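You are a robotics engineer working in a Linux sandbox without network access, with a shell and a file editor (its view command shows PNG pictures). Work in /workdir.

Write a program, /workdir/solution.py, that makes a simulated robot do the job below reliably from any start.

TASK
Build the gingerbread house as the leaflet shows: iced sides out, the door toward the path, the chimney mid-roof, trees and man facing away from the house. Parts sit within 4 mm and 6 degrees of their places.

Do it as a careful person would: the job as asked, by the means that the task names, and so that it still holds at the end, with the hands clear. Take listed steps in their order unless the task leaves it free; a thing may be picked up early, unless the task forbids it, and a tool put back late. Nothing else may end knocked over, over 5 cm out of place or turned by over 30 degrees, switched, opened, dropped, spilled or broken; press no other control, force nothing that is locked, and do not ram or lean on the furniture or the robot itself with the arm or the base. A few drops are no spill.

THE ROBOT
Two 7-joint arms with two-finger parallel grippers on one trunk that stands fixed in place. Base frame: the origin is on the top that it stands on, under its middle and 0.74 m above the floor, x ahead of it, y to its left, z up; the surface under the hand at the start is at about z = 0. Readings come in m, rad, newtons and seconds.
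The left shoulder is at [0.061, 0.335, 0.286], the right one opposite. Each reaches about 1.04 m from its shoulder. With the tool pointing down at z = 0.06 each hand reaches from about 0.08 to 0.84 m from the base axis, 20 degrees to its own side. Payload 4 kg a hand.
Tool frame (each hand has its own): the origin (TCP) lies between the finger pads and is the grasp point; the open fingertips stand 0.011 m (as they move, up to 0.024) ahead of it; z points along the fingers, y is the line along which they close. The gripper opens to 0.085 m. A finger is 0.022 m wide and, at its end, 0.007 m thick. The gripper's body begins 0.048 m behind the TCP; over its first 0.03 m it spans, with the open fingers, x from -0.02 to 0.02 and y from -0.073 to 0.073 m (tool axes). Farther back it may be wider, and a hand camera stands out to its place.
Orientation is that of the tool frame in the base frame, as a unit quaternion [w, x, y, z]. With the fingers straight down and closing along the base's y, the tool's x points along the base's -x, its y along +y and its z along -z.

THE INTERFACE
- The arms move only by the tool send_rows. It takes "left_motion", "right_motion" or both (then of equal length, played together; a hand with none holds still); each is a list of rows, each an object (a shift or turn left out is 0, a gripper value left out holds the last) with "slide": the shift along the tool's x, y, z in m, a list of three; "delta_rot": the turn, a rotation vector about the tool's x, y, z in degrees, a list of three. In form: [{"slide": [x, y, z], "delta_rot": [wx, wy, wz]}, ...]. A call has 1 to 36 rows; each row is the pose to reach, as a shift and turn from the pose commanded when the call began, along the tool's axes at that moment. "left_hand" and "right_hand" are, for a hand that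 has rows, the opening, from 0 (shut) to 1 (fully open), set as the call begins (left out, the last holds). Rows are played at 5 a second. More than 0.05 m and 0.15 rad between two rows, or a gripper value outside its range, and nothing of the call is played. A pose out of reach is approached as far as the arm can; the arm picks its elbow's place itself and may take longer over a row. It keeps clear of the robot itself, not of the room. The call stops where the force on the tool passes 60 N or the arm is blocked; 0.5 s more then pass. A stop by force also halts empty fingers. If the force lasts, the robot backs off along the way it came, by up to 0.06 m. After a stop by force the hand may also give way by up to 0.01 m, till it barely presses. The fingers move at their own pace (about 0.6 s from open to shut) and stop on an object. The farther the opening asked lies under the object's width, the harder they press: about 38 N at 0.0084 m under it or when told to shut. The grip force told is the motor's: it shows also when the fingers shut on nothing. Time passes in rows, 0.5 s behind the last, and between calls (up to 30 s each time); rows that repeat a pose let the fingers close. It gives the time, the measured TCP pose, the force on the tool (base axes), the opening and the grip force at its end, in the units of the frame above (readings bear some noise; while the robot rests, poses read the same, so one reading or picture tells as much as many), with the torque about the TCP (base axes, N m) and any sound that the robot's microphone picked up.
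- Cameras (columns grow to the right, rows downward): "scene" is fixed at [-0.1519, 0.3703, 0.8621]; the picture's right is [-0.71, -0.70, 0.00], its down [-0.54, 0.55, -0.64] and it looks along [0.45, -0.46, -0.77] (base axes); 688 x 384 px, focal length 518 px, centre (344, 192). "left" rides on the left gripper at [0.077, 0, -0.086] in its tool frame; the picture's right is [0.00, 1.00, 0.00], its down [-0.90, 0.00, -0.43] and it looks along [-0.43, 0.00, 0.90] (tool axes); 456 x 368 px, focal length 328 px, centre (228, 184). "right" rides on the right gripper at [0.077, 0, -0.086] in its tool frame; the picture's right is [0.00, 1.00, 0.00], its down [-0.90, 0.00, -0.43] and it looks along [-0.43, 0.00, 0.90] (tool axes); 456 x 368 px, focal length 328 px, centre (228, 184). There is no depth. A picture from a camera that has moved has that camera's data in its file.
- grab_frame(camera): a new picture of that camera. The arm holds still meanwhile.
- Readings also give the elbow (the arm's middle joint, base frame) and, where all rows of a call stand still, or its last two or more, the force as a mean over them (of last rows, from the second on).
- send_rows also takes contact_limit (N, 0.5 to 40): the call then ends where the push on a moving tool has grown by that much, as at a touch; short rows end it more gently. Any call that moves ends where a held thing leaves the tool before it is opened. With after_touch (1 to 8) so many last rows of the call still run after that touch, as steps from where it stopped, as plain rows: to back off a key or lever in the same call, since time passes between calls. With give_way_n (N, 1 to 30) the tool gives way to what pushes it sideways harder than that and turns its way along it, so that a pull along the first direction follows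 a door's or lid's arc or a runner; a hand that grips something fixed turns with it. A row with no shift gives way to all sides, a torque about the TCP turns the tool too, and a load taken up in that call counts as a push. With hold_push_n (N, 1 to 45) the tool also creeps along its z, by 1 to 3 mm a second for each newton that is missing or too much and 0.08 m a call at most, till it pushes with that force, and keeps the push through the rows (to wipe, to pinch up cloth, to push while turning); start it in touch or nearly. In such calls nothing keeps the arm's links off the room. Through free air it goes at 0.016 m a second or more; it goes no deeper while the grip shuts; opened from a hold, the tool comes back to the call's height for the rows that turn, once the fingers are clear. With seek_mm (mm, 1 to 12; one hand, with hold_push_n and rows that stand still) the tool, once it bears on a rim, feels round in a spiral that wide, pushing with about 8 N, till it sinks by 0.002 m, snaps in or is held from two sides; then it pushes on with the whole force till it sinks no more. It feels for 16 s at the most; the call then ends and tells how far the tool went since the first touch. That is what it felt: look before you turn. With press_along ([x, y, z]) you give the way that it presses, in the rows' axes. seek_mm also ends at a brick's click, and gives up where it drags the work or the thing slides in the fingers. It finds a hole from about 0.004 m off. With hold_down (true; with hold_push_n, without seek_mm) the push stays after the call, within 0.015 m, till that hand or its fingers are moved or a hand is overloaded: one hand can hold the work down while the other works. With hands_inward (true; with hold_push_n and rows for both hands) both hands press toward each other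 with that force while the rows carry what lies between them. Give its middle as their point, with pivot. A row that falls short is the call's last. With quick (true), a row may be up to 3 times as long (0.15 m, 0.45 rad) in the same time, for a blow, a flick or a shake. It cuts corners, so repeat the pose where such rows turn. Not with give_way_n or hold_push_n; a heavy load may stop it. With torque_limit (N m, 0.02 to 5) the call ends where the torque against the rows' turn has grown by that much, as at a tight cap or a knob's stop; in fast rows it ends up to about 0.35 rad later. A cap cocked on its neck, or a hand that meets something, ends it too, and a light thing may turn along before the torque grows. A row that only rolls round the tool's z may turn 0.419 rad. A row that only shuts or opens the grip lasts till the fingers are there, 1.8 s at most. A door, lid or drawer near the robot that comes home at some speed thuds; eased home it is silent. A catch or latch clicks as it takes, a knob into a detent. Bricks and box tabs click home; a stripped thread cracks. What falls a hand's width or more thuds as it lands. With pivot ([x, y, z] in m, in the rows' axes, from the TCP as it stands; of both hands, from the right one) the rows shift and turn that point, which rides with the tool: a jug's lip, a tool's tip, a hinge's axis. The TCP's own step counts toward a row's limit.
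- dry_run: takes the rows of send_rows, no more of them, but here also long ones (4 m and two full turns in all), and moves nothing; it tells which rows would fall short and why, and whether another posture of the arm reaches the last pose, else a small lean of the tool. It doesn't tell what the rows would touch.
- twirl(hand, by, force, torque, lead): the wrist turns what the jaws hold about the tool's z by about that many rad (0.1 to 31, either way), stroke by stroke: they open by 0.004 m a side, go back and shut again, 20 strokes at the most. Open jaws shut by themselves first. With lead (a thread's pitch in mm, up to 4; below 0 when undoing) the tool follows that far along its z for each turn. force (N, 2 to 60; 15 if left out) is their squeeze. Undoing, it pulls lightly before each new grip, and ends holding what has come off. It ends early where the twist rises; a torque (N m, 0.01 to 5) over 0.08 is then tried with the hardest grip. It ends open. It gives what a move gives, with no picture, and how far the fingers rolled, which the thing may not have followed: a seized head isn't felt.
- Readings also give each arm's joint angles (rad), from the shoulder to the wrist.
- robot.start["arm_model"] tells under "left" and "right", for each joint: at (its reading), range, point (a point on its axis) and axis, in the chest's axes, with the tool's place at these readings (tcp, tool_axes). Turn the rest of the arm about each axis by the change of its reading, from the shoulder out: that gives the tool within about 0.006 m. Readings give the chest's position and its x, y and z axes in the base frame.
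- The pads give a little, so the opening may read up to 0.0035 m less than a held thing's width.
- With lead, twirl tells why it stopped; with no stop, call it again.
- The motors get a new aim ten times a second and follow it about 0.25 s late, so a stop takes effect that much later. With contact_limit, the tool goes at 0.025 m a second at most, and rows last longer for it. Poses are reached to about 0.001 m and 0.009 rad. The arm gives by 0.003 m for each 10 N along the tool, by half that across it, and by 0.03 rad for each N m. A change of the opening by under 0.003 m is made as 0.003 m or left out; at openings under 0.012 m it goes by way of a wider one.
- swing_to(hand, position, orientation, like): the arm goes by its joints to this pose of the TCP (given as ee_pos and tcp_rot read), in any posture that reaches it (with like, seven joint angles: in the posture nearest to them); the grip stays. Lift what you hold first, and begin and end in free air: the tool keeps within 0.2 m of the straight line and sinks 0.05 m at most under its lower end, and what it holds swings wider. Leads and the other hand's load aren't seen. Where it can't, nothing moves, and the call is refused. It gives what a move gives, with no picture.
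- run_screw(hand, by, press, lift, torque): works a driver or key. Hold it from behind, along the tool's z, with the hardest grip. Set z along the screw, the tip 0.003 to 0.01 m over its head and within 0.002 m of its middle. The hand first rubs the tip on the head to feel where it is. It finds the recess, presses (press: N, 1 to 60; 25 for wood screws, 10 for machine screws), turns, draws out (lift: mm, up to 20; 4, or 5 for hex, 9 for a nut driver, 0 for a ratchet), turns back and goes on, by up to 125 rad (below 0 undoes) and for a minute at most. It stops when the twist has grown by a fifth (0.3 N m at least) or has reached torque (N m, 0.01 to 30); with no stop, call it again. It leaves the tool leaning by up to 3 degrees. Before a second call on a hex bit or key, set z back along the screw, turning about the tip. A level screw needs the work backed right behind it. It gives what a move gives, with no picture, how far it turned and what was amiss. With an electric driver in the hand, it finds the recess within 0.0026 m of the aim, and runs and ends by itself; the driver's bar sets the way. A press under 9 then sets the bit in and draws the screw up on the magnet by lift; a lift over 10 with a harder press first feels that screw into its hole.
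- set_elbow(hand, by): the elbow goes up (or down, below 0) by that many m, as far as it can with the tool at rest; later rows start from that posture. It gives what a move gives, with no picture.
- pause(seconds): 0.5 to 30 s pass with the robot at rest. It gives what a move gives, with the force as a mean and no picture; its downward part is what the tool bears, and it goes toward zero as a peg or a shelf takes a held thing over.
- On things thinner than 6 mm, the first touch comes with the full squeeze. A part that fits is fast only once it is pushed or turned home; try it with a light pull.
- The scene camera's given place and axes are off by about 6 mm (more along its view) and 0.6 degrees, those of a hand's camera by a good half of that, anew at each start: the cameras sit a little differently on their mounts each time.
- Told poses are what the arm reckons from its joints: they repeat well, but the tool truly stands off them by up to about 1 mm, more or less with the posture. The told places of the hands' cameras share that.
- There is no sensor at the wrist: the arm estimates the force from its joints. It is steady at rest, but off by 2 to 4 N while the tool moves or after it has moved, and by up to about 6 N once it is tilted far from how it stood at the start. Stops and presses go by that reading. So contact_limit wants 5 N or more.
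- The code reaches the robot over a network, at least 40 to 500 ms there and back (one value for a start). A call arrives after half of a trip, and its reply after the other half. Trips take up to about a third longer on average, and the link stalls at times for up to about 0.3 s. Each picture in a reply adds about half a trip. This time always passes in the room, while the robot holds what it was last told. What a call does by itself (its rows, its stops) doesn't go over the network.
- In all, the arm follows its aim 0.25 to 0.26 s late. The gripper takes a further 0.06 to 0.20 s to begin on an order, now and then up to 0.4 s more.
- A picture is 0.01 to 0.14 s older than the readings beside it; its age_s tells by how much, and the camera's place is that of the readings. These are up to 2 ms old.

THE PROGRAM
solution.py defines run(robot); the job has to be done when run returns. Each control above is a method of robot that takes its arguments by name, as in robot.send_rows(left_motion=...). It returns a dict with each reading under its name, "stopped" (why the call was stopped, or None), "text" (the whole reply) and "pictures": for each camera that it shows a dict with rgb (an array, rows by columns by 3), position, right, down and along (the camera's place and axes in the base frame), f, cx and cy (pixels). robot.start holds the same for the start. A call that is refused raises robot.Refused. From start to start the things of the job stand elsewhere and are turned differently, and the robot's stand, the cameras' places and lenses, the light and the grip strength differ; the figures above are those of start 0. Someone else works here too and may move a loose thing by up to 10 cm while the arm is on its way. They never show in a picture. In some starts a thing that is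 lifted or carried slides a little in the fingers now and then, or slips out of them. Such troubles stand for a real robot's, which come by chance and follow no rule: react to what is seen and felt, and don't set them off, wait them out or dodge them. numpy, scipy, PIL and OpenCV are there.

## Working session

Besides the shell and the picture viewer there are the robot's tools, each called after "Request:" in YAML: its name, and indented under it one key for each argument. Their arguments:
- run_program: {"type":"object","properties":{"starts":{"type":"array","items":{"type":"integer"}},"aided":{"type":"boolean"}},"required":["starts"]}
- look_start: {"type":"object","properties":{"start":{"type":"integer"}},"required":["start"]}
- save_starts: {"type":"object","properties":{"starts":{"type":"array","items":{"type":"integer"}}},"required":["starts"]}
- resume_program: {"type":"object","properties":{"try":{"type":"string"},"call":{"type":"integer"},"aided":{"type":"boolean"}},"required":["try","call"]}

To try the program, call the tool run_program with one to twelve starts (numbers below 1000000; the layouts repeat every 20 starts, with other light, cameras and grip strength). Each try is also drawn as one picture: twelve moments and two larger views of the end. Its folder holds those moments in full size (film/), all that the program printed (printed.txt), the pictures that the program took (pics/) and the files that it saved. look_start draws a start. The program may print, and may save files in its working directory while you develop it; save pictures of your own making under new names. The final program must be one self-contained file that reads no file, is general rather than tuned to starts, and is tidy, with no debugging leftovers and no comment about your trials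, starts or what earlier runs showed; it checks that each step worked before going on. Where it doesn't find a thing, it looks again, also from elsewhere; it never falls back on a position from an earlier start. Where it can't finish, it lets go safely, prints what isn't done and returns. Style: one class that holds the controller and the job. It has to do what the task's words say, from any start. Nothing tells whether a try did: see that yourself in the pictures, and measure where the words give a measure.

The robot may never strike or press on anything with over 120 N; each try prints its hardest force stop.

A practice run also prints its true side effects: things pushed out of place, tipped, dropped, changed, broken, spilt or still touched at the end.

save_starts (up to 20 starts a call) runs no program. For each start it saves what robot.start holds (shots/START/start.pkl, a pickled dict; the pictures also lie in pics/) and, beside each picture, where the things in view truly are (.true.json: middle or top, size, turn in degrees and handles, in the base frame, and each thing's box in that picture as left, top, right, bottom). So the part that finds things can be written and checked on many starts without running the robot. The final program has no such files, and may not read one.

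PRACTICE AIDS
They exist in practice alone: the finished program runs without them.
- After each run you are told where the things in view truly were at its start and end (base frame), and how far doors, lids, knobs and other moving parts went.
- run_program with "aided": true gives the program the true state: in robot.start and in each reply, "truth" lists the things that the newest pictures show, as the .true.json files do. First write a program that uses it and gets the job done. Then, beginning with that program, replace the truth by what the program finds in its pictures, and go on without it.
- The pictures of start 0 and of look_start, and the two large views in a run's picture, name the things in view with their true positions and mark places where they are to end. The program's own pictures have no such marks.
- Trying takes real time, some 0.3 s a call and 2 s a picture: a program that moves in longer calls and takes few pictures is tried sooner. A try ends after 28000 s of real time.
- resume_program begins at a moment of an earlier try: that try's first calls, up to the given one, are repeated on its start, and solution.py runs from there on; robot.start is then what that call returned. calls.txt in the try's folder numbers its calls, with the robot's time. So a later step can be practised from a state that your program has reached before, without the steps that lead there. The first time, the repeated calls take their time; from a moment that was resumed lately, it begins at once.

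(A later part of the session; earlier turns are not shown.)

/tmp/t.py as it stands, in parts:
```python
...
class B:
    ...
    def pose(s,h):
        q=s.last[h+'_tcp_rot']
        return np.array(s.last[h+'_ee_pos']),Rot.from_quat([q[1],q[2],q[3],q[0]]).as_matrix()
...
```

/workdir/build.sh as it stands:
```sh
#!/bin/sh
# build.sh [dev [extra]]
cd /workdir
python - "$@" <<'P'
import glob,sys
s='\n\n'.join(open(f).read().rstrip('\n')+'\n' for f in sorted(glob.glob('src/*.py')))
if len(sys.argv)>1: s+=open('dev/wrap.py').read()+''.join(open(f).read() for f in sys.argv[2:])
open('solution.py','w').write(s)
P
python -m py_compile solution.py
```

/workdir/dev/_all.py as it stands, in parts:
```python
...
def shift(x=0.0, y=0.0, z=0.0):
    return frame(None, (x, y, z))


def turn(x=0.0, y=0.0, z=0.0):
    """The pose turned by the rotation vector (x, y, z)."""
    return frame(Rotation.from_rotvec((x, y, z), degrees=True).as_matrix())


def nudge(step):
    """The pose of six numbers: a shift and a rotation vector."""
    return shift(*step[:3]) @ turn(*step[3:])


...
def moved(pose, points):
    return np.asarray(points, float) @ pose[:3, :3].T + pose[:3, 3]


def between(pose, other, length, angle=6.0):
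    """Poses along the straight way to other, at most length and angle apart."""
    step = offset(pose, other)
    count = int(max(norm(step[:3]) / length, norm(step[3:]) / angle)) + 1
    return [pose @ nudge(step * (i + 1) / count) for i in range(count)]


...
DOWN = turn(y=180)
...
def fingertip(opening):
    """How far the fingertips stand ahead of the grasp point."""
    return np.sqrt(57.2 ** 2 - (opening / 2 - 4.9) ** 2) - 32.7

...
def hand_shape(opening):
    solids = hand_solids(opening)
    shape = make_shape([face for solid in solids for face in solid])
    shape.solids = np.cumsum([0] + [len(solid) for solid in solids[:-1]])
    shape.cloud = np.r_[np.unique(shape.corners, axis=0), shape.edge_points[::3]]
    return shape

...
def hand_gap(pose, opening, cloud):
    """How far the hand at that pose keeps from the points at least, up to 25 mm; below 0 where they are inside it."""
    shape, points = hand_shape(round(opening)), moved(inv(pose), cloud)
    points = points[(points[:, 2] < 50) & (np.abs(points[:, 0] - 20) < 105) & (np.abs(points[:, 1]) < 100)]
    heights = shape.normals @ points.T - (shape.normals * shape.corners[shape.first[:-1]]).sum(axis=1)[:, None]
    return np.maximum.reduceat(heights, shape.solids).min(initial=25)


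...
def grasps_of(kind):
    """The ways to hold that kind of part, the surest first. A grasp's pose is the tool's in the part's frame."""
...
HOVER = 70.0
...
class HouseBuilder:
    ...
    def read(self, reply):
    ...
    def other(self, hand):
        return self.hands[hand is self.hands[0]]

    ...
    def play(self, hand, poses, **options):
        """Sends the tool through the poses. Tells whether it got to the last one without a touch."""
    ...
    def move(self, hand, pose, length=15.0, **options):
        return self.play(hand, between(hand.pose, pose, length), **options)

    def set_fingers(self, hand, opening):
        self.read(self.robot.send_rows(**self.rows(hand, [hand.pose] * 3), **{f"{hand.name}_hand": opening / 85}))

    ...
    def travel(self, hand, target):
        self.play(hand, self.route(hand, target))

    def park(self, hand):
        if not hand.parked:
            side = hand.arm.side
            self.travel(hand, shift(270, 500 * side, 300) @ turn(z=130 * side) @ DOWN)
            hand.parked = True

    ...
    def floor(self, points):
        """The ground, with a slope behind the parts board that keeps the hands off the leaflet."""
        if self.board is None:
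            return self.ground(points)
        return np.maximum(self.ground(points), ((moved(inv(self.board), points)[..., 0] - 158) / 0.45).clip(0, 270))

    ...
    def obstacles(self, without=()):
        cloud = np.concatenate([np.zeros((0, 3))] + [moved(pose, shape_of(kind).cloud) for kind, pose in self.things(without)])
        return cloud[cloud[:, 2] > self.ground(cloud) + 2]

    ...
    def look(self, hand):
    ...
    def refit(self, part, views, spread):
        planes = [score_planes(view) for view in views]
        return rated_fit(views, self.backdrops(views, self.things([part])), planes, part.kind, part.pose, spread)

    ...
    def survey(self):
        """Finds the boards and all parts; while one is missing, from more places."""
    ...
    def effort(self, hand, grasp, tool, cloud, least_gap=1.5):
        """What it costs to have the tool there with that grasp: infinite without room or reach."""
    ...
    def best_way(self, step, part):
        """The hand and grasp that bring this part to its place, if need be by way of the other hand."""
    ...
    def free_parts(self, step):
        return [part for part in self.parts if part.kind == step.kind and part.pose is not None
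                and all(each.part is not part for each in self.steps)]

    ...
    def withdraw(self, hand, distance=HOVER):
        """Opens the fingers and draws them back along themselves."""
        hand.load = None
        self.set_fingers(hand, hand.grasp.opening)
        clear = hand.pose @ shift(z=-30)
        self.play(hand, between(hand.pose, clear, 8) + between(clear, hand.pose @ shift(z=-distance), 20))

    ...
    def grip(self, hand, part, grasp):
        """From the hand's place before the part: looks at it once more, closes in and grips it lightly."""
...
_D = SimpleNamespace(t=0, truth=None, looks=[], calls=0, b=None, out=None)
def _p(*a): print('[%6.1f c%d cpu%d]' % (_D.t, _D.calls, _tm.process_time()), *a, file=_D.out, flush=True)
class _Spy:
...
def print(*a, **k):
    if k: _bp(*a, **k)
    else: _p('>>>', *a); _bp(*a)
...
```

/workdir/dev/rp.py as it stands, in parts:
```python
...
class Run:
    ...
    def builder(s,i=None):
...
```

```bash
cd /workdir && for r in 018_start47 018_start55 018_start62 019_start103; do echo == $r; W=150 ./lg $r 'left the tool' 2 | cut -c1-150; done; W=150 ./lg 018_start47 'part (roof|chim)|PLAN roof' | tail -7;  W=150 ./lg 018_start62 'part (man)|PLAN man' | tail -3; W=150 ./lg 019_start103 'part roof|PLAN roof|INDUC' | tail -7; W=190 ./lg 019_start107 'finger|held|miss|STOP|>>>|HAND' | sed -n '/^\[46/,/^\[79/p' | cut -c1-170
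```

```text
== 018_start47
[327.9 c133] refit L45 roof [0.1 0.2 0. -0. -0. -0.] sup 0.99 share 0.77 len 526 ERR [0. -1.1 -1.4] yaw -92.5/-92.0 tilt 0
[327.9 c133] close roof [398.1 -183.5 14.8 -68.1 71.1 -71.2] ERR [0. -1.1 -1.4] yaw -92.5/-92.0 tilt 0
[335.0 c135] STOP stopped in row 3 (left hand): the held thing left the tool; the commanded pose is now the measured one [[0.9, -0.4, 0.2]]
== 018_start55
[367.9 c164] fingers left ask 15.8 w 18.0 F 3.6
[370.8 c167] held L53 roof [-0.1 -0.3 -0.3 -0.1 0.3 0.1] sup 0.98 0.98 w 18.0 ERR [0.7 1.3 -1.4] yaw -90.5/-91.0 tilt 0
[373.3 c168] STOP stopped in row 4 (left hand): the held thing left the tool; the commanded pose is now the measured one [[-2.0, 1.8, 0.7]]
== 018_start62
[625.2 c259] close man [243.8 -187.6 12. -0. 0. -90.4] ERR [-0.2 0.4 0.] yaw -90.4/-91.0 tilt 0
[632.3 c261] fingers left ask 4.5 w 5.6 F 5.6
[636.6 c264] STOP stopped in row 2 (left hand): the held thing left the tool; the commanded pose is now the measured one [[-0.5, -0.4, -0.1]]
== 019_start103
[415.1 c173] refit L57 door gable [3.4 0.1 1.2 -0. 0.7 0.] sup 0.56 share 0.95 len 125 ERR [-2.6 -2.8 -8.9] yaw -110.6/-111.0 tilt 90
[415.1 c173] close door gable [364.3 202.4 24.5 57.6 -84.6 -84.6] ERR [-0.1 0.5 -0.3] yaw -111.3/-111.0 tilt 90
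[421.6 c175] STOP stopped in row 3 (right hand): the held thing left the tool; the commanded pose is now the measured one [[-1.1, -1.4, 0.3]]
[71.0 c31] part roof [289.4 -159.4 14.6 -70. 68.2 -69.5] ERR [0.3 -0.9 -1.5] yaw -89.3/-90.0 tilt 0
[71.0 c31] part roof [398.7 -183.2 14.5 -68.5 69.9 -72.3] ERR [0.6 -0.6 -1.2] yaw -92.4/-92.0 tilt 0
[71.0 c31] part chimney [453.3 -290.7 13.3 0.8 -0.3 3.] ERR [1.2 -1. 1.4] yaw 3.0/-177.0 tilt 0
[298.5 c127] PLAN roof [398.7 -183.2 14.5 -68.5 69.9 -72.3] left grasp [0. -14. 36. -90. -0. -0.] w 71.4 cost 4.50/6.58 
[368.2 c150] PLAN roof [289.4 -159.4 14.6 -70. 68.2 -69.5] right grasp [0. -28.8 34. 0. 127.3 127.3] w 18.6 cost 0.00/0.38 
[610.5 c253] PLAN man [242.9 -188.8 12.4 -0.5 0.1 -91.] left grasp [0. 0. 58.5 180. 0. 0.] w 5.8 cost 0.82/1.43 
[701.3 c293] part man [243.8 -188.5 12.4 0.7 -1.2 -92.8] ERR [-0.8 -0.3 0.4] yaw -92.8/-91.0 tilt 0
[701.3 c293] PLAN man [243.8 -188.5 12.4 0.7 -1.2 -92.8] left grasp [0. 0. 58.5 0. 180. 0.] w 5.8 cost 0.82/1.57 
[392.0 c168] part roof [389.4 -156.3 15. -69.2 70.3 -70.8] ERR [0.4 0.8 -1.3] yaw -91.6/-91.0 tilt 0
[537.4 c233] PLAN roof [389.4 -156.3 15. -69.2 70.3 -70.8] right grasp [0. -28.8 34. 0. 127.3 127.3] w 18.6 cost 0.00/1.20 
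[589.1 c258] PLAN roof [289.5 -153.9 15. -69. 70.2 -70.5] left grasp [0. -28.8 34. -90. -0. -0.] w 18.6 cost 0.00/0.74 
[615.5 c270] INDUCED DROP roof [292.3 -153.3 37.2 -64.2 65.7 -73.6]
[673.0 c300] part roof [292.7 -153.9 15.3 -69.2 70.2 -70.4] ERR [-0.2 1.4 -1.1] yaw -91.2/-91.0 tilt 0
[673.0 c300] part roof [354.9 -23.2 77.2 -50.2 0.6 -1.3] ERR [-0.6 2.2 -0.5] yaw -1.4/-1.0 tilt 40
[673.0 c300] PLAN roof [292.7 -153.9 15.3 -69.2 70.2 -70.4] left grasp [0. -28.8 34. 0. 127.3 127.3] w 18.6 cost 0.00/0.76 
```

```bash
cd /workdir && cat > dev/why.py <<'E'
from dev.rp import *
def why(run,i,kind,verbose=True):
    R=Run(run); b=R.builder(i); step=next(s for s in b.steps if s.kind==kind and not s.part)
    for part in b.free_parts(step):
        print(kind,six(part.pose)); cloud=b.obstacles([part])
        for g in grasps_of(kind):
            tool=part.pose@g.pose
            if tool[2,2]>-0.4: continue
            c=moved(tool,hand_shape(round(g.width)).corners); fl=(c[:,2]-b.floor(c)).min()
            gaps=[hand_gap(p,g.opening,cloud) for p in (tool,tool@shift(z=-25),shift(z=20)@tool)]+[hand_gap(tool,g.width,cloud)]
            if g.hold=='edge' or min(gaps)>0: print('  ',g.hold,six(g.pose),'w',g.width,'floor %.1f'%fl,'gaps',np.round(gaps,1),'eff',[round(b.effort(h,g,tool,cloud),1) for h in b.hands])
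        t0=time.time(); w=b.best_way(step,part); print('  way',w.cost,'%.1f s'%(time.time()-t0))
if __name__=='__main__': why(sys.argv[1],int(sys.argv[2]),sys.argv[3])
E
python - <<'E'
from dev.why import *
np.set_printoptions(precision=1,suppress=True)
R=Run('019_start106'); print(len(R.L))
why('019_start106',70,'window gable')
R=Run('019_start101'); b=R.builder(124)
E
W=150 ./lg 019_start101 'part man' | tail -1
```

```text
152
window gable [379.4 105.1  23.7  62.8 -72.5 -61.9]
   edge [-49.    9.7  33.8  90.    0.    0. ] w 67.6 floor -4.6 gaps [-1.6 14.9 10.6  1.9] eff [inf, inf]
   edge [ -49.     9.7   33.8    0.   127.3 -127.3] w 67.6 floor -4.6 gaps [-1.6 14.9 10.6  1.9] eff [inf, inf]
   edge [49.   9.7 33.8 90.   0.   0. ] w 67.6 floor 0.9 gaps [-7.4  0.3  0.4 -7.4] eff [inf, inf]
   edge [  49.     9.7   33.8    0.   127.3 -127.3] w 67.6 floor 0.9 gaps [-7.4  0.3  0.4 -7.4] eff [inf, inf]
   edge [-49.   15.2  33.8  90.    0.    0. ] w 67.6 floor 0.8 gaps [-0.7 19.5 15.5  1.9] eff [inf, inf]
   edge [ -49.    15.2   33.8    0.   127.3 -127.3] w 67.6 floor 0.8 gaps [-0.7 19.5 15.5  1.9] eff [inf, inf]
   edge [49.  15.2 33.8 90.   0.   0. ] w 67.6 floor 6.4 gaps [-6.1  0.3  0.4 -7.6] eff [inf, inf]
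   edge [  49.    15.2   33.8    0.   127.3 -127.3] w 67.6 floor 6.4 gaps [-6.1  0.3  0.4 -7.6] eff [inf, inf]
  way inf 0.2 s
[662.1 c327] part man [220.3 -148.9 26.2 72.4 -96.7 -93.9] ERR [0.2 -1.3 -0.1] yaw -119.0/-119.0 tilt 100
```

```bash
cd /workdir && cat > /tmp/w.py <<'E'
from dev.why import *
import dev.rp
np.set_printoptions(precision=1,suppress=True)
_b=Run.builder
def bb(s,i):
    b=_b(s,i); p=next(p for p in b.parts if p.kind=='man'); p.pose=nudge(np.array([220.3,-148.9,26.2,72.4,-96.7,-93.9])); return b
Run.builder=bb
why('019_start101',124,'man')
E
PYTHONPATH=. python /tmp/w.py; W=200 ./lg 019_start103 '.' | sed -n '/^\[392.0.*PLAN/,/^\[53/p' | cut -c1-175
```

```text
[392.0 c168] PLAN door gable [364. 203.4 24.7 57.6 -84. -85.1] right grasp [49. 9.7 33.8 0. 127.3 -127.3] w 67.6 cost 4.98/12.22 two
[415.1 c173] refit L57 door gable [0.8 -0.1 -0.6 0.5 -0.1 0.3] sup 0.94 share 0.94 len 119 ERR [-0.1 0.5 -0.3] yaw -111.3/-111.0 tilt 90
[415.1 c173] refit L57 door gable [3.4 0.1 1.2 -0. 0.7 0.] sup 0.56 share 0.95 len 125 ERR [-2.6 -2.8 -8.9] yaw -110.6/-111.0 tilt 90
[415.1 c173] close door gable [364.3 202.4 24.5 57.6 -84.6 -84.6] ERR [-0.1 0.5 -0.3] yaw -111.3/-111.0 tilt 90
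[421.6 c175] STOP stopped in row 3 (right hand): the held thing left the tool; the commanded pose is now the measured one [[-1.1, -1.4, 0.3]]
[421.6 c175] fingers right ask 64.8 w 66.2 F 3.4
[424.5 c178] held L58 door gable [1. 0.2 0.7 -0.4 -2.8 -0.7] sup 0.97 w 65.9 ERR [-0.4 0.3 0.5] yaw -111.0/-111.0 tilt 90
[424.5 c178] HAND OVER right
[432.0 c181] held L59 door gable [1.1 0.1 0.9 -0.3 -2.9 -0.5] sup 0.97 w 65.9 ERR [-0. 0.2 0.1] yaw -177.7/-177.0 tilt 49
[441.9 c186] refit L60 door gable [0.3 -1.3 -0.5 0.1 -0.4 1.2] sup 0.97 share 0.46 len 56 ERR [-0.6 1. -1.1] yaw -177.1/-177.0 tilt 49
[441.9 c186] refit L60 door gable [0.8 1.3 0. -0. 0. 1.8] sup 0.05 share -0.22 len 189 ERR [-1.2 -0.5 -54.2] yaw -165.4/-177.0 tilt 49
[441.9 c186] close door gable [356.3 -184.1 82.1 -31.6 -62.5 -153.1] ERR [-0.6 1. -1.1] yaw -177.1/-177.0 tilt 49
[448.1 c188] fingers left ask 4.5 w 5.9 F 5.8
[456.2 c193] held L62 door gable [0.3 -0.2 0.2 0.1 0.3 -0.] [0. 0. 0.] sup 0.92 0.92 w 5.6 ERR [-0.5 1.4 -0.4] yaw -177.0/-177.0 tilt 49
[461.7 c195] held L63 door gable [0.3 -0.1 0.2 0. 0.3 0.] [0. 0. 0.] sup 0.98 0.98 w 5.6 ERR [-0.3 1.6 0.3] yaw -91.5/-92.0 tilt 0
[461.7 c195] cake [-0.5 -0.7 0. 0. 0. -0.1] sup 0.89 len 672 ERR [-0.7 1.1 0.] yaw -91.4/-91.0 tilt 0
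[464.3 c197] held L64 door gable [0.3 -0.1 0.2 0.1 0.3 0.] [0. 0. 0.] sup 0.96 0.96 w 5.6 ERR [-0.5 1.5 0.1] yaw -91.1/-91.0 tilt 0
[464.3 c197] cake [0. 0.1 0. 0. 0. -0.] sup 0.88 len 707 ERR [-0.5 1.1 0.] yaw -91.4/-91.0 tilt 0
[473.8 c200] STOP touch row 9 [[-0.8, -0.6, -1.3]]
[473.8 c201] held L65 door gable [0.3 0. 0.2 0.3 0.3 0.] [0. 0. 0.] sup 0.97 0.97 w 5.6 ERR [-0.2 1.2 -0.5] yaw -91.1/-91.0 tilt 0
[473.8 c201] miss seat 0.14 [0.1 0.4 -0.3 -0.1 -0.2 0.4]
[489.7 c208] cake [0. 0.3 0. 0. 0. 0.1] sup 0.87 len 1211 ERR [-0.2 1. 0.] yaw -91.3/-91.0 tilt 0
[489.7 c208] refit L67 door gable [0.4 0.6 0. 0.4 0.1 0.] sup 0.94 share 0.79 len 282 ERR [0.1 0.7 -0.5] yaw -91.0/-91.0 tilt 0
[489.7 c208] miss check 0.20 [0.5 0.3 -0.3 0.3 -0.2 0.3]
[489.7 c208] PLAN window gable [435.6 228.1 11.6 -0.2 -0.1 -91.5] left grasp [0. 0. 83.8 180. 0. 0.] w 5.8 cost 0.00/0.00 
[498.3 c213] refit L68 window gable [-0. 0.7 0.2 0.3 0.2 0.] sup 0.92 share 0.59 len 93 ERR [0.1 1.1 -0.4] yaw -91.5/-91.0 tilt 0
[498.3 c213] refit L68 window gable [0.1 -0.1 -0. 0. -0. 0.1] sup 0.94 share 0.57 len 88 ERR [0. 1.1 -0.2] yaw -91.4/-91.0 tilt 0
[498.3 c213] close window gable [436. 228.1 12. 0. -0. -91.4] ERR [0. 1.1 -0.2] yaw -91.4/-91.0 tilt 0
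[504.0 c215] fingers left ask 4.5 w 5.6 F 6.6
[507.1 c219] held L70 window gable [-0.2 -0.2 -0.1 -0.1 -0.2 -0.] [0. 0. 0.] sup 0.85 0.85 w 5.6 ERR [-0. 1.7 -0.2] yaw -91.6/-92.0 tilt 0
[517.0 c222] held L71 window gable [-0.2 -0.1 -0.1 -0. -0.2 0.] [0. 0. 0.] sup 0.95 0.95 w 5.6 ERR [-0.3 0.4 -0.3] yaw 88.9/89.0 tilt 0
[517.0 c222] cake [0.3 -0.5 0. 0. 0. -0.1] sup 0.87 len 582 ERR [-0.7 0.7 0.] yaw -91.4/-91.0 tilt 0
[519.5 c224] held L72 window gable [-0.2 -0.1 -0.1 -0. -0.2 -0.1] [0. 0. 0.] sup 0.99 0.99 w 5.6 ERR [-0.3 1. -0.3] yaw 88.5/88.0 tilt 0
[519.5 c224] cake [-0.3 0.1 0. 0. 0. -0.] sup 0.85 len 564 ERR [-0.7 1. 0.] yaw -91.4/-91.0 tilt 0
[529.0 c227] STOP touch row 10 [[-1.8, -0.1, 0.4]]
[529.0 c228] held L73 window gable [-0.2 -0. -0.1 0.1 -0.2 -0.] [0. 0. 0.] sup 1.01 1.01 w 5.6 ERR [-0.7 0.5 -0.3] yaw 88.7/89.0 tilt 0
[529.0 c228] miss seat 0.39 [-0.8 -1. -0.1 0.2 0.1 0.1]
[537.4 c233] cake [0. 0.1 0. 0. 0. -0.] sup 0.84 len 798 ERR [-0.5 1. 0.] yaw -91.4/-91.0 tilt 0Traceback (most recent call last):
  File "/tmp/w.py", line 1, in <module>
    from dev.why import *
  File "/workdir/dev/why.py", line 1, in <module>
    from dev.rp import *
  File "/workdir/dev/rp.py", line 1, in <module>
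    from dev.lib import *
  File "/workdir/dev/lib.py", line 2, in <module>
    exec(''.join(open(f).read() for f in sorted(glob.glob('/workdir/src/*.py'))))
    ~~~~^^^^^^^^^^^^^^^^^^^^^^^^^^^^^^^^^^^^^^^^^^^^^^^^^^^^^^^^^^^^^^^^^^^^^^^^^
  File "<string>", line 13, in <module>
ModuleNotFoundError: No module named 'cv2'
```

```bash
cd /workdir && cat > py <<'E'
#!/bin/sh
cd /workdir && PYTHONPATH=/workdir:$PYTHONPATH python "$@"
E
chmod +x py; ./py /tmp/w.py
```

```text
man [ 220.3 -148.9   26.2   72.4  -96.7  -93.9]
   edge [  0.   16.8   6.   69.3  69.3 -69.3] w 28 floor -1.1 gaps [-3.5 14.8 10.5 -3.7] eff [inf, inf]
   edge [  0.   16.8   6.   69.3 -69.3  69.3] w 28 floor -1.1 gaps [-3.5 14.8 10.5 -3.7] eff [inf, inf]
   edge [  0.   15.6  36.6  69.3  69.3 -69.3] w 38.8 floor -8.0 gaps [ 2.5 14.3 15.1 -0.3] eff [inf, inf]
   edge [  0.   15.6  36.6  69.3 -69.3  69.3] w 38.8 floor -8.0 gaps [ 2.5 14.3 15.1 -0.3] eff [inf, inf]
   edge [  0.   22.3   6.   69.3  69.3 -69.3] w 28 floor 4.1 gaps [-1.7 19.9 15.3 -1.8] eff [inf, inf]
   edge [  0.   22.3   6.   69.3 -69.3  69.3] w 28 floor 4.1 gaps [-1.7 19.9 15.3 -1.8] eff [inf, inf]
   edge [  0.   21.1  36.6  69.3  69.3 -69.3] w 38.8 floor -2.8 gaps [ 7.1 15.8 17.9  4.4] eff [inf, inf]
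   edge [  0.   21.1  36.6  69.3 -69.3  69.3] w 38.8 floor -2.8 gaps [ 7.1 15.8 17.9  4.4] eff [inf, inf]
  way inf 0.1 s
```

```bash
cd /workdir && cat > dev/ex16.py <<'E'

def _tr(name):
    return [(np.array(t['centre'])*1000, t.get('yaw'), t.get('tilt')) for t in _D.truth if name in t['name']]
def _prelude(b):
    b.survey()
    part = next(p for p in b.parts if p.kind == 'wall' and abs(p.pose[2, 2]) < 0.5)
    hand = b.hands[0]; b.park(b.other(hand))
    for press, way in ((1.0, (-10, 0, 0)), (2.0, (-10, 0, 0)), (1.5, (0, -15, 0))):
        top = moved(part.pose, (0, -3, 24))
        tool = shift(*top) @ turn(z=0) @ DOWN @ shift(z=-fingertip(0))
        b.travel(hand, tool @ shift(z=-HOVER)) if hand.opening > 80 else b.move(hand, tool @ shift(z=-HOVER))
        b.set_fingers(hand, 40); v = b.look(hand); _p('before', _tr('wall'))
        f = b.refit(part, [v], (10, 3, 10, 3, 5, 3)); part.pose = f.pose
        top = moved(part.pose, (0, -3, 24)); top[2] = 29
        tool = shift(*top) @ turn(z=0) @ DOWN @ shift(z=-fingertip(0))
        b.set_fingers(hand, 0)
        b.move(hand, tool @ shift(z=-3), 6)
        for d in np.arange(-3, press + .1, 1.0):
            b.move(hand, tool @ shift(z=d), 1); r = b.robot.pause(seconds=0.5); _p('d', d, r['left_wrist_force'], r['left_ee_pos'])
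            b.read(r)
        b.play(hand, between(tool @ shift(z=press), shift(*way) @ tool @ shift(z=press), 2)); r = b.robot.pause(seconds=0.5); _p('dragged', r['left_wrist_force'], r['left_ee_pos'])
        b.move(hand, hand.pose @ shift(z=-HOVER), 8); b.set_fingers(hand, 40); b.look(hand); _p('after', _tr('wall'))
        part.pose = shift(*way) @ part.pose
    for kind, under in (('man', 2.4), ('window gable', 3.6), ('chimney', 8.5)):
        part = next(p for p in b.parts if p.kind == kind); step = next(s for s in b.steps if s.kind == kind)
        hand = b.hands[1]; b.park(b.other(hand))
        grasp = min((g for g in grasps_of(kind)[:12]), key=lambda g: b.effort(hand, g, part.pose @ g.pose, b.obstacles([part])) + g.cost)
        b.travel(hand, part.pose @ grasp.pose @ shift(z=-HOVER)); b.grip(hand, part, grasp)
        b.set_fingers(hand, grasp.width - under); b.robot.pause(seconds=2); b.withdraw(hand)
    raise SystemExit
def run(robot):
    _D.out = open('log.txt', 'w'); _p(list(robot.start))
    b = _D.b = HouseBuilder(_Spy(robot))
    try: _prelude(b)
    except SystemExit: pass
    except Exception: _p(_tb.format_exc())
    finally: _pk.dump(_D.looks, open('looks.pkl', 'wb')); _p('END')
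E
./build.sh dev dev/ex16.py; sed -n 40,45p runs/019_start101/calls.txt
```

```text
40 103.0 s send_rows
41 104.0 s send_rows
42 105.5 s send_rows
43 107.1 s send_rows
44 109.1 s send_rows
45 109.1 s grab_frame
```

Request:
resume_program:
  try: "019_start101"
  call: 42
  aided: true

```text
start 101: the program ran to its end; ended at 354 s after 131 calls; force stops 0; side effects: none; picture: runs/020_start101/film.png
truly, at the start (base frame, m): cake board middle [0.299, 0.028, 0.022], turned -93.0 degrees; gingerbread wall middle [0.22, 0.223, 0.044], turned -93.0 degrees; gingerbread wall middle [0.28, 0.219, 0.044], turned -93.0 degrees; gingerbread door gable middle [0.345, 0.22, 0.062], turned -93.0 degrees; gingerbread window gable middle [0.415, 0.216, 0.062], turned -93.0 degrees; gingerbread roof middle [0.282, -0.151, 0.023], turned 107.0 degrees; gingerbread roof middle [0.392, -0.168, 0.023], turned -93.0 degrees; gingerbread chimney middle [0.398, -0.294, 0.033], turned 57.0 degrees; gingerbread tree middle [0.216, -0.112, 0.045], turned -93.0 degrees; gingerbread man middle [0.212, -0.179, 0.042], turned -93.0 degrees; gingerbread tree middle [0.208, -0.247, 0.045], turned -93.0 degrees; leaflet middle [0.602, -0.139, 0.133], turned -92.0 degrees; yellow t-shirt middle [0.624, 0.186, 0.035], its own corners (two of the hem, then the upper outer ends) [[0.648, 0.126, 0.001], [0.601, 0.177, 0.001], [0.635, 0.292, 0.001], [0.663, 0.21, 0.001]], the middle of its top edge [0.645, 0.202, 0.077], 17% lying open; parts board middle [0.304, 0.028, 0.011], turned -93.0 degrees
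truly, at the end (base frame, m): cake board middle [0.299, 0.028, 0.022], turned -93.0 degrees; gingerbread wall middle [0.22, 0.223, 0.044], turned -93.0 degrees; gingerbread wall middle [0.307, 0.217, 0.025], turned -93.0 degrees; gingerbread door gable middle [0.346, 0.22, 0.062], turned -93.0 degrees; gingerbread window gable middle [0.415, 0.216, 0.062], turned -93.0 degrees; gingerbread roof middle [0.282, -0.151, 0.023], turned 107.0 degrees; gingerbread roof middle [0.392, -0.168, 0.023], turned -93.0 degrees; gingerbread chimney middle [0.398, -0.294, 0.033], turned 58.0 degrees; gingerbread tree middle [0.216, -0.112, 0.045], turned -93.0 degrees; gingerbread man middle [0.211, -0.179, 0.042], turned -94.0 degrees; gingerbread tree middle [0.208, -0.247, 0.045], turned -93.0 degrees; leaflet middle [0.602, -0.139, 0.133], turned -92.0 degrees; parts board middle [0.304, 0.028, 0.011], turned -93.0 degrees
```

```bash
cd /workdir && head -1 runs/020_start101/log.txt | cut -c1-600; W=200 ./lg 020_start101 'before|after| d -?[0-9]|dragged|fingers|STOP|Error|TEXT' | sed 's/array//g'
```

```text
[   0.0 c0 cpu0] ['stopped', 'text', 't', 'left_ee_pos', 'left_tcp_rot', 'left_wrist_force', 'left_mean force', 'left_moment', 'left_gripper_width', 'left_gripper_force', 'left_joint angles', 'left_elbow', 'right_ee_pos', 'right_tcp_rot', 'right_wrist_force', 'right_mean force', 'right_moment', 'right_gripper_width', 'right_gripper_force', 'right_joint angles', 'right_elbow', "right joints allow a turn about the tool's z of", 'chest position', 'chest axes', 'truth', 'pictures', 'arm_model']
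[208.1 c37] before [(([220., 223., 44.]), -93.0, 0), (([310., 218., 25.]), -93.0, 90)]
[215.0 c41] d -3.0 [0.5, 1.8, 1.3] [0.3027, 0.2182, 0.0563]
[217.2 c43] d -2.0 [0.6, 1.7, 1.3] [0.3024, 0.2191, 0.0555]
[219.4 c45] d -1.0 [0.8, 2.6, 0.3] [0.3021, 0.2177, 0.0542]
[221.6 c47] d 0.0 [0.1, 2.9, 0.2] [0.3022, 0.2181, 0.0526]
[223.6 c49] d 1.0 [0.9, 2.9, 0.3] [0.3019, 0.2187, 0.0523]
[226.7 c51] dragged [1.7, 2.7, 0.4] [0.2922, 0.2186, 0.0522]
[230.8 c54] after [(([220., 223., 44.]), -93.0, 0), (([310., 218., 25.]), -93.0, 90)]
[233.0 c57] before [(([220., 223., 44.]), -93.0, 0), (([310., 218., 25.]), -93.0, 90)]
[239.9 c61] d -3.0 [1.9, 2.3, -1.2] [0.2931, 0.2188, 0.0566]
[242.1 c63] d -2.0 [1.2, 2.6, -0.7] [0.2937, 0.219, 0.0551]
[244.3 c65] d -1.0 [1.1, 2.6, -0.7] [0.2931, 0.2181, 0.0533]
[246.3 c67] d 0.0 [0.8, 2.3, -0.5] [0.293, 0.2183, 0.0529]
[248.5 c69] d 1.0 [0.7, 2.0, -0.6] [0.2942, 0.219, 0.0521]
[250.8 c71] d 2.0 [1.5, 2.4, 0.3] [0.2935, 0.2185, 0.0516]
[253.8 c73] dragged [4.0, 1.4, 2.5] [0.2836, 0.2188, 0.0515]
[257.9 c76] after [(([220., 223., 44.]), -93.0, 0), (([306., 217., 25.]), -93.0, 90)]
[260.1 c79] before [(([220., 223., 44.]), -93.0, 0), (([306., 217., 25.]), -93.0, 90)]
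[267.0 c83] d -3.0 [-0.1, -0.1, 0.2] [0.2815, 0.2188, 0.0557]
[269.2 c85] d -2.0 [0.2, 0.1, 0.2] [0.2806, 0.2179, 0.0556]
[271.4 c87] d -1.0 [-0.3, -0.5, 0.0] [0.2803, 0.2186, 0.0543]
[273.6 c89] d 0.0 [0.2, -0.3, 0.0] [0.2804, 0.2188, 0.0532]
[275.9 c91] d 1.0 [-0.2, 0.2, 0.3] [0.2805, 0.2188, 0.0517]
[279.3 c93] dragged [0.1, 1.6, -0.8] [0.2809, 0.2039, 0.0516]
[283.4 c96] after [(([220., 223., 44.]), -93.0, 0), (([307., 217., 25.]), -93.0, 90)]
[301.9 c104] fingers right ask 4.5 w 5.7 F 7.0
[303.2 c106] fingers right ask 3.4 w 3.9 F 38.6
[325.4 c116] fingers right ask 4.5 w 5.7 F 7.5
[326.9 c118] fingers right ask 2.2 w 4.4 F 38.1
[346.6 c127] fingers right ask 21.0 w 22.9 F 7.6
[348.0 c128] fingers right ask 15.3 w 20.0 F 18.6
```

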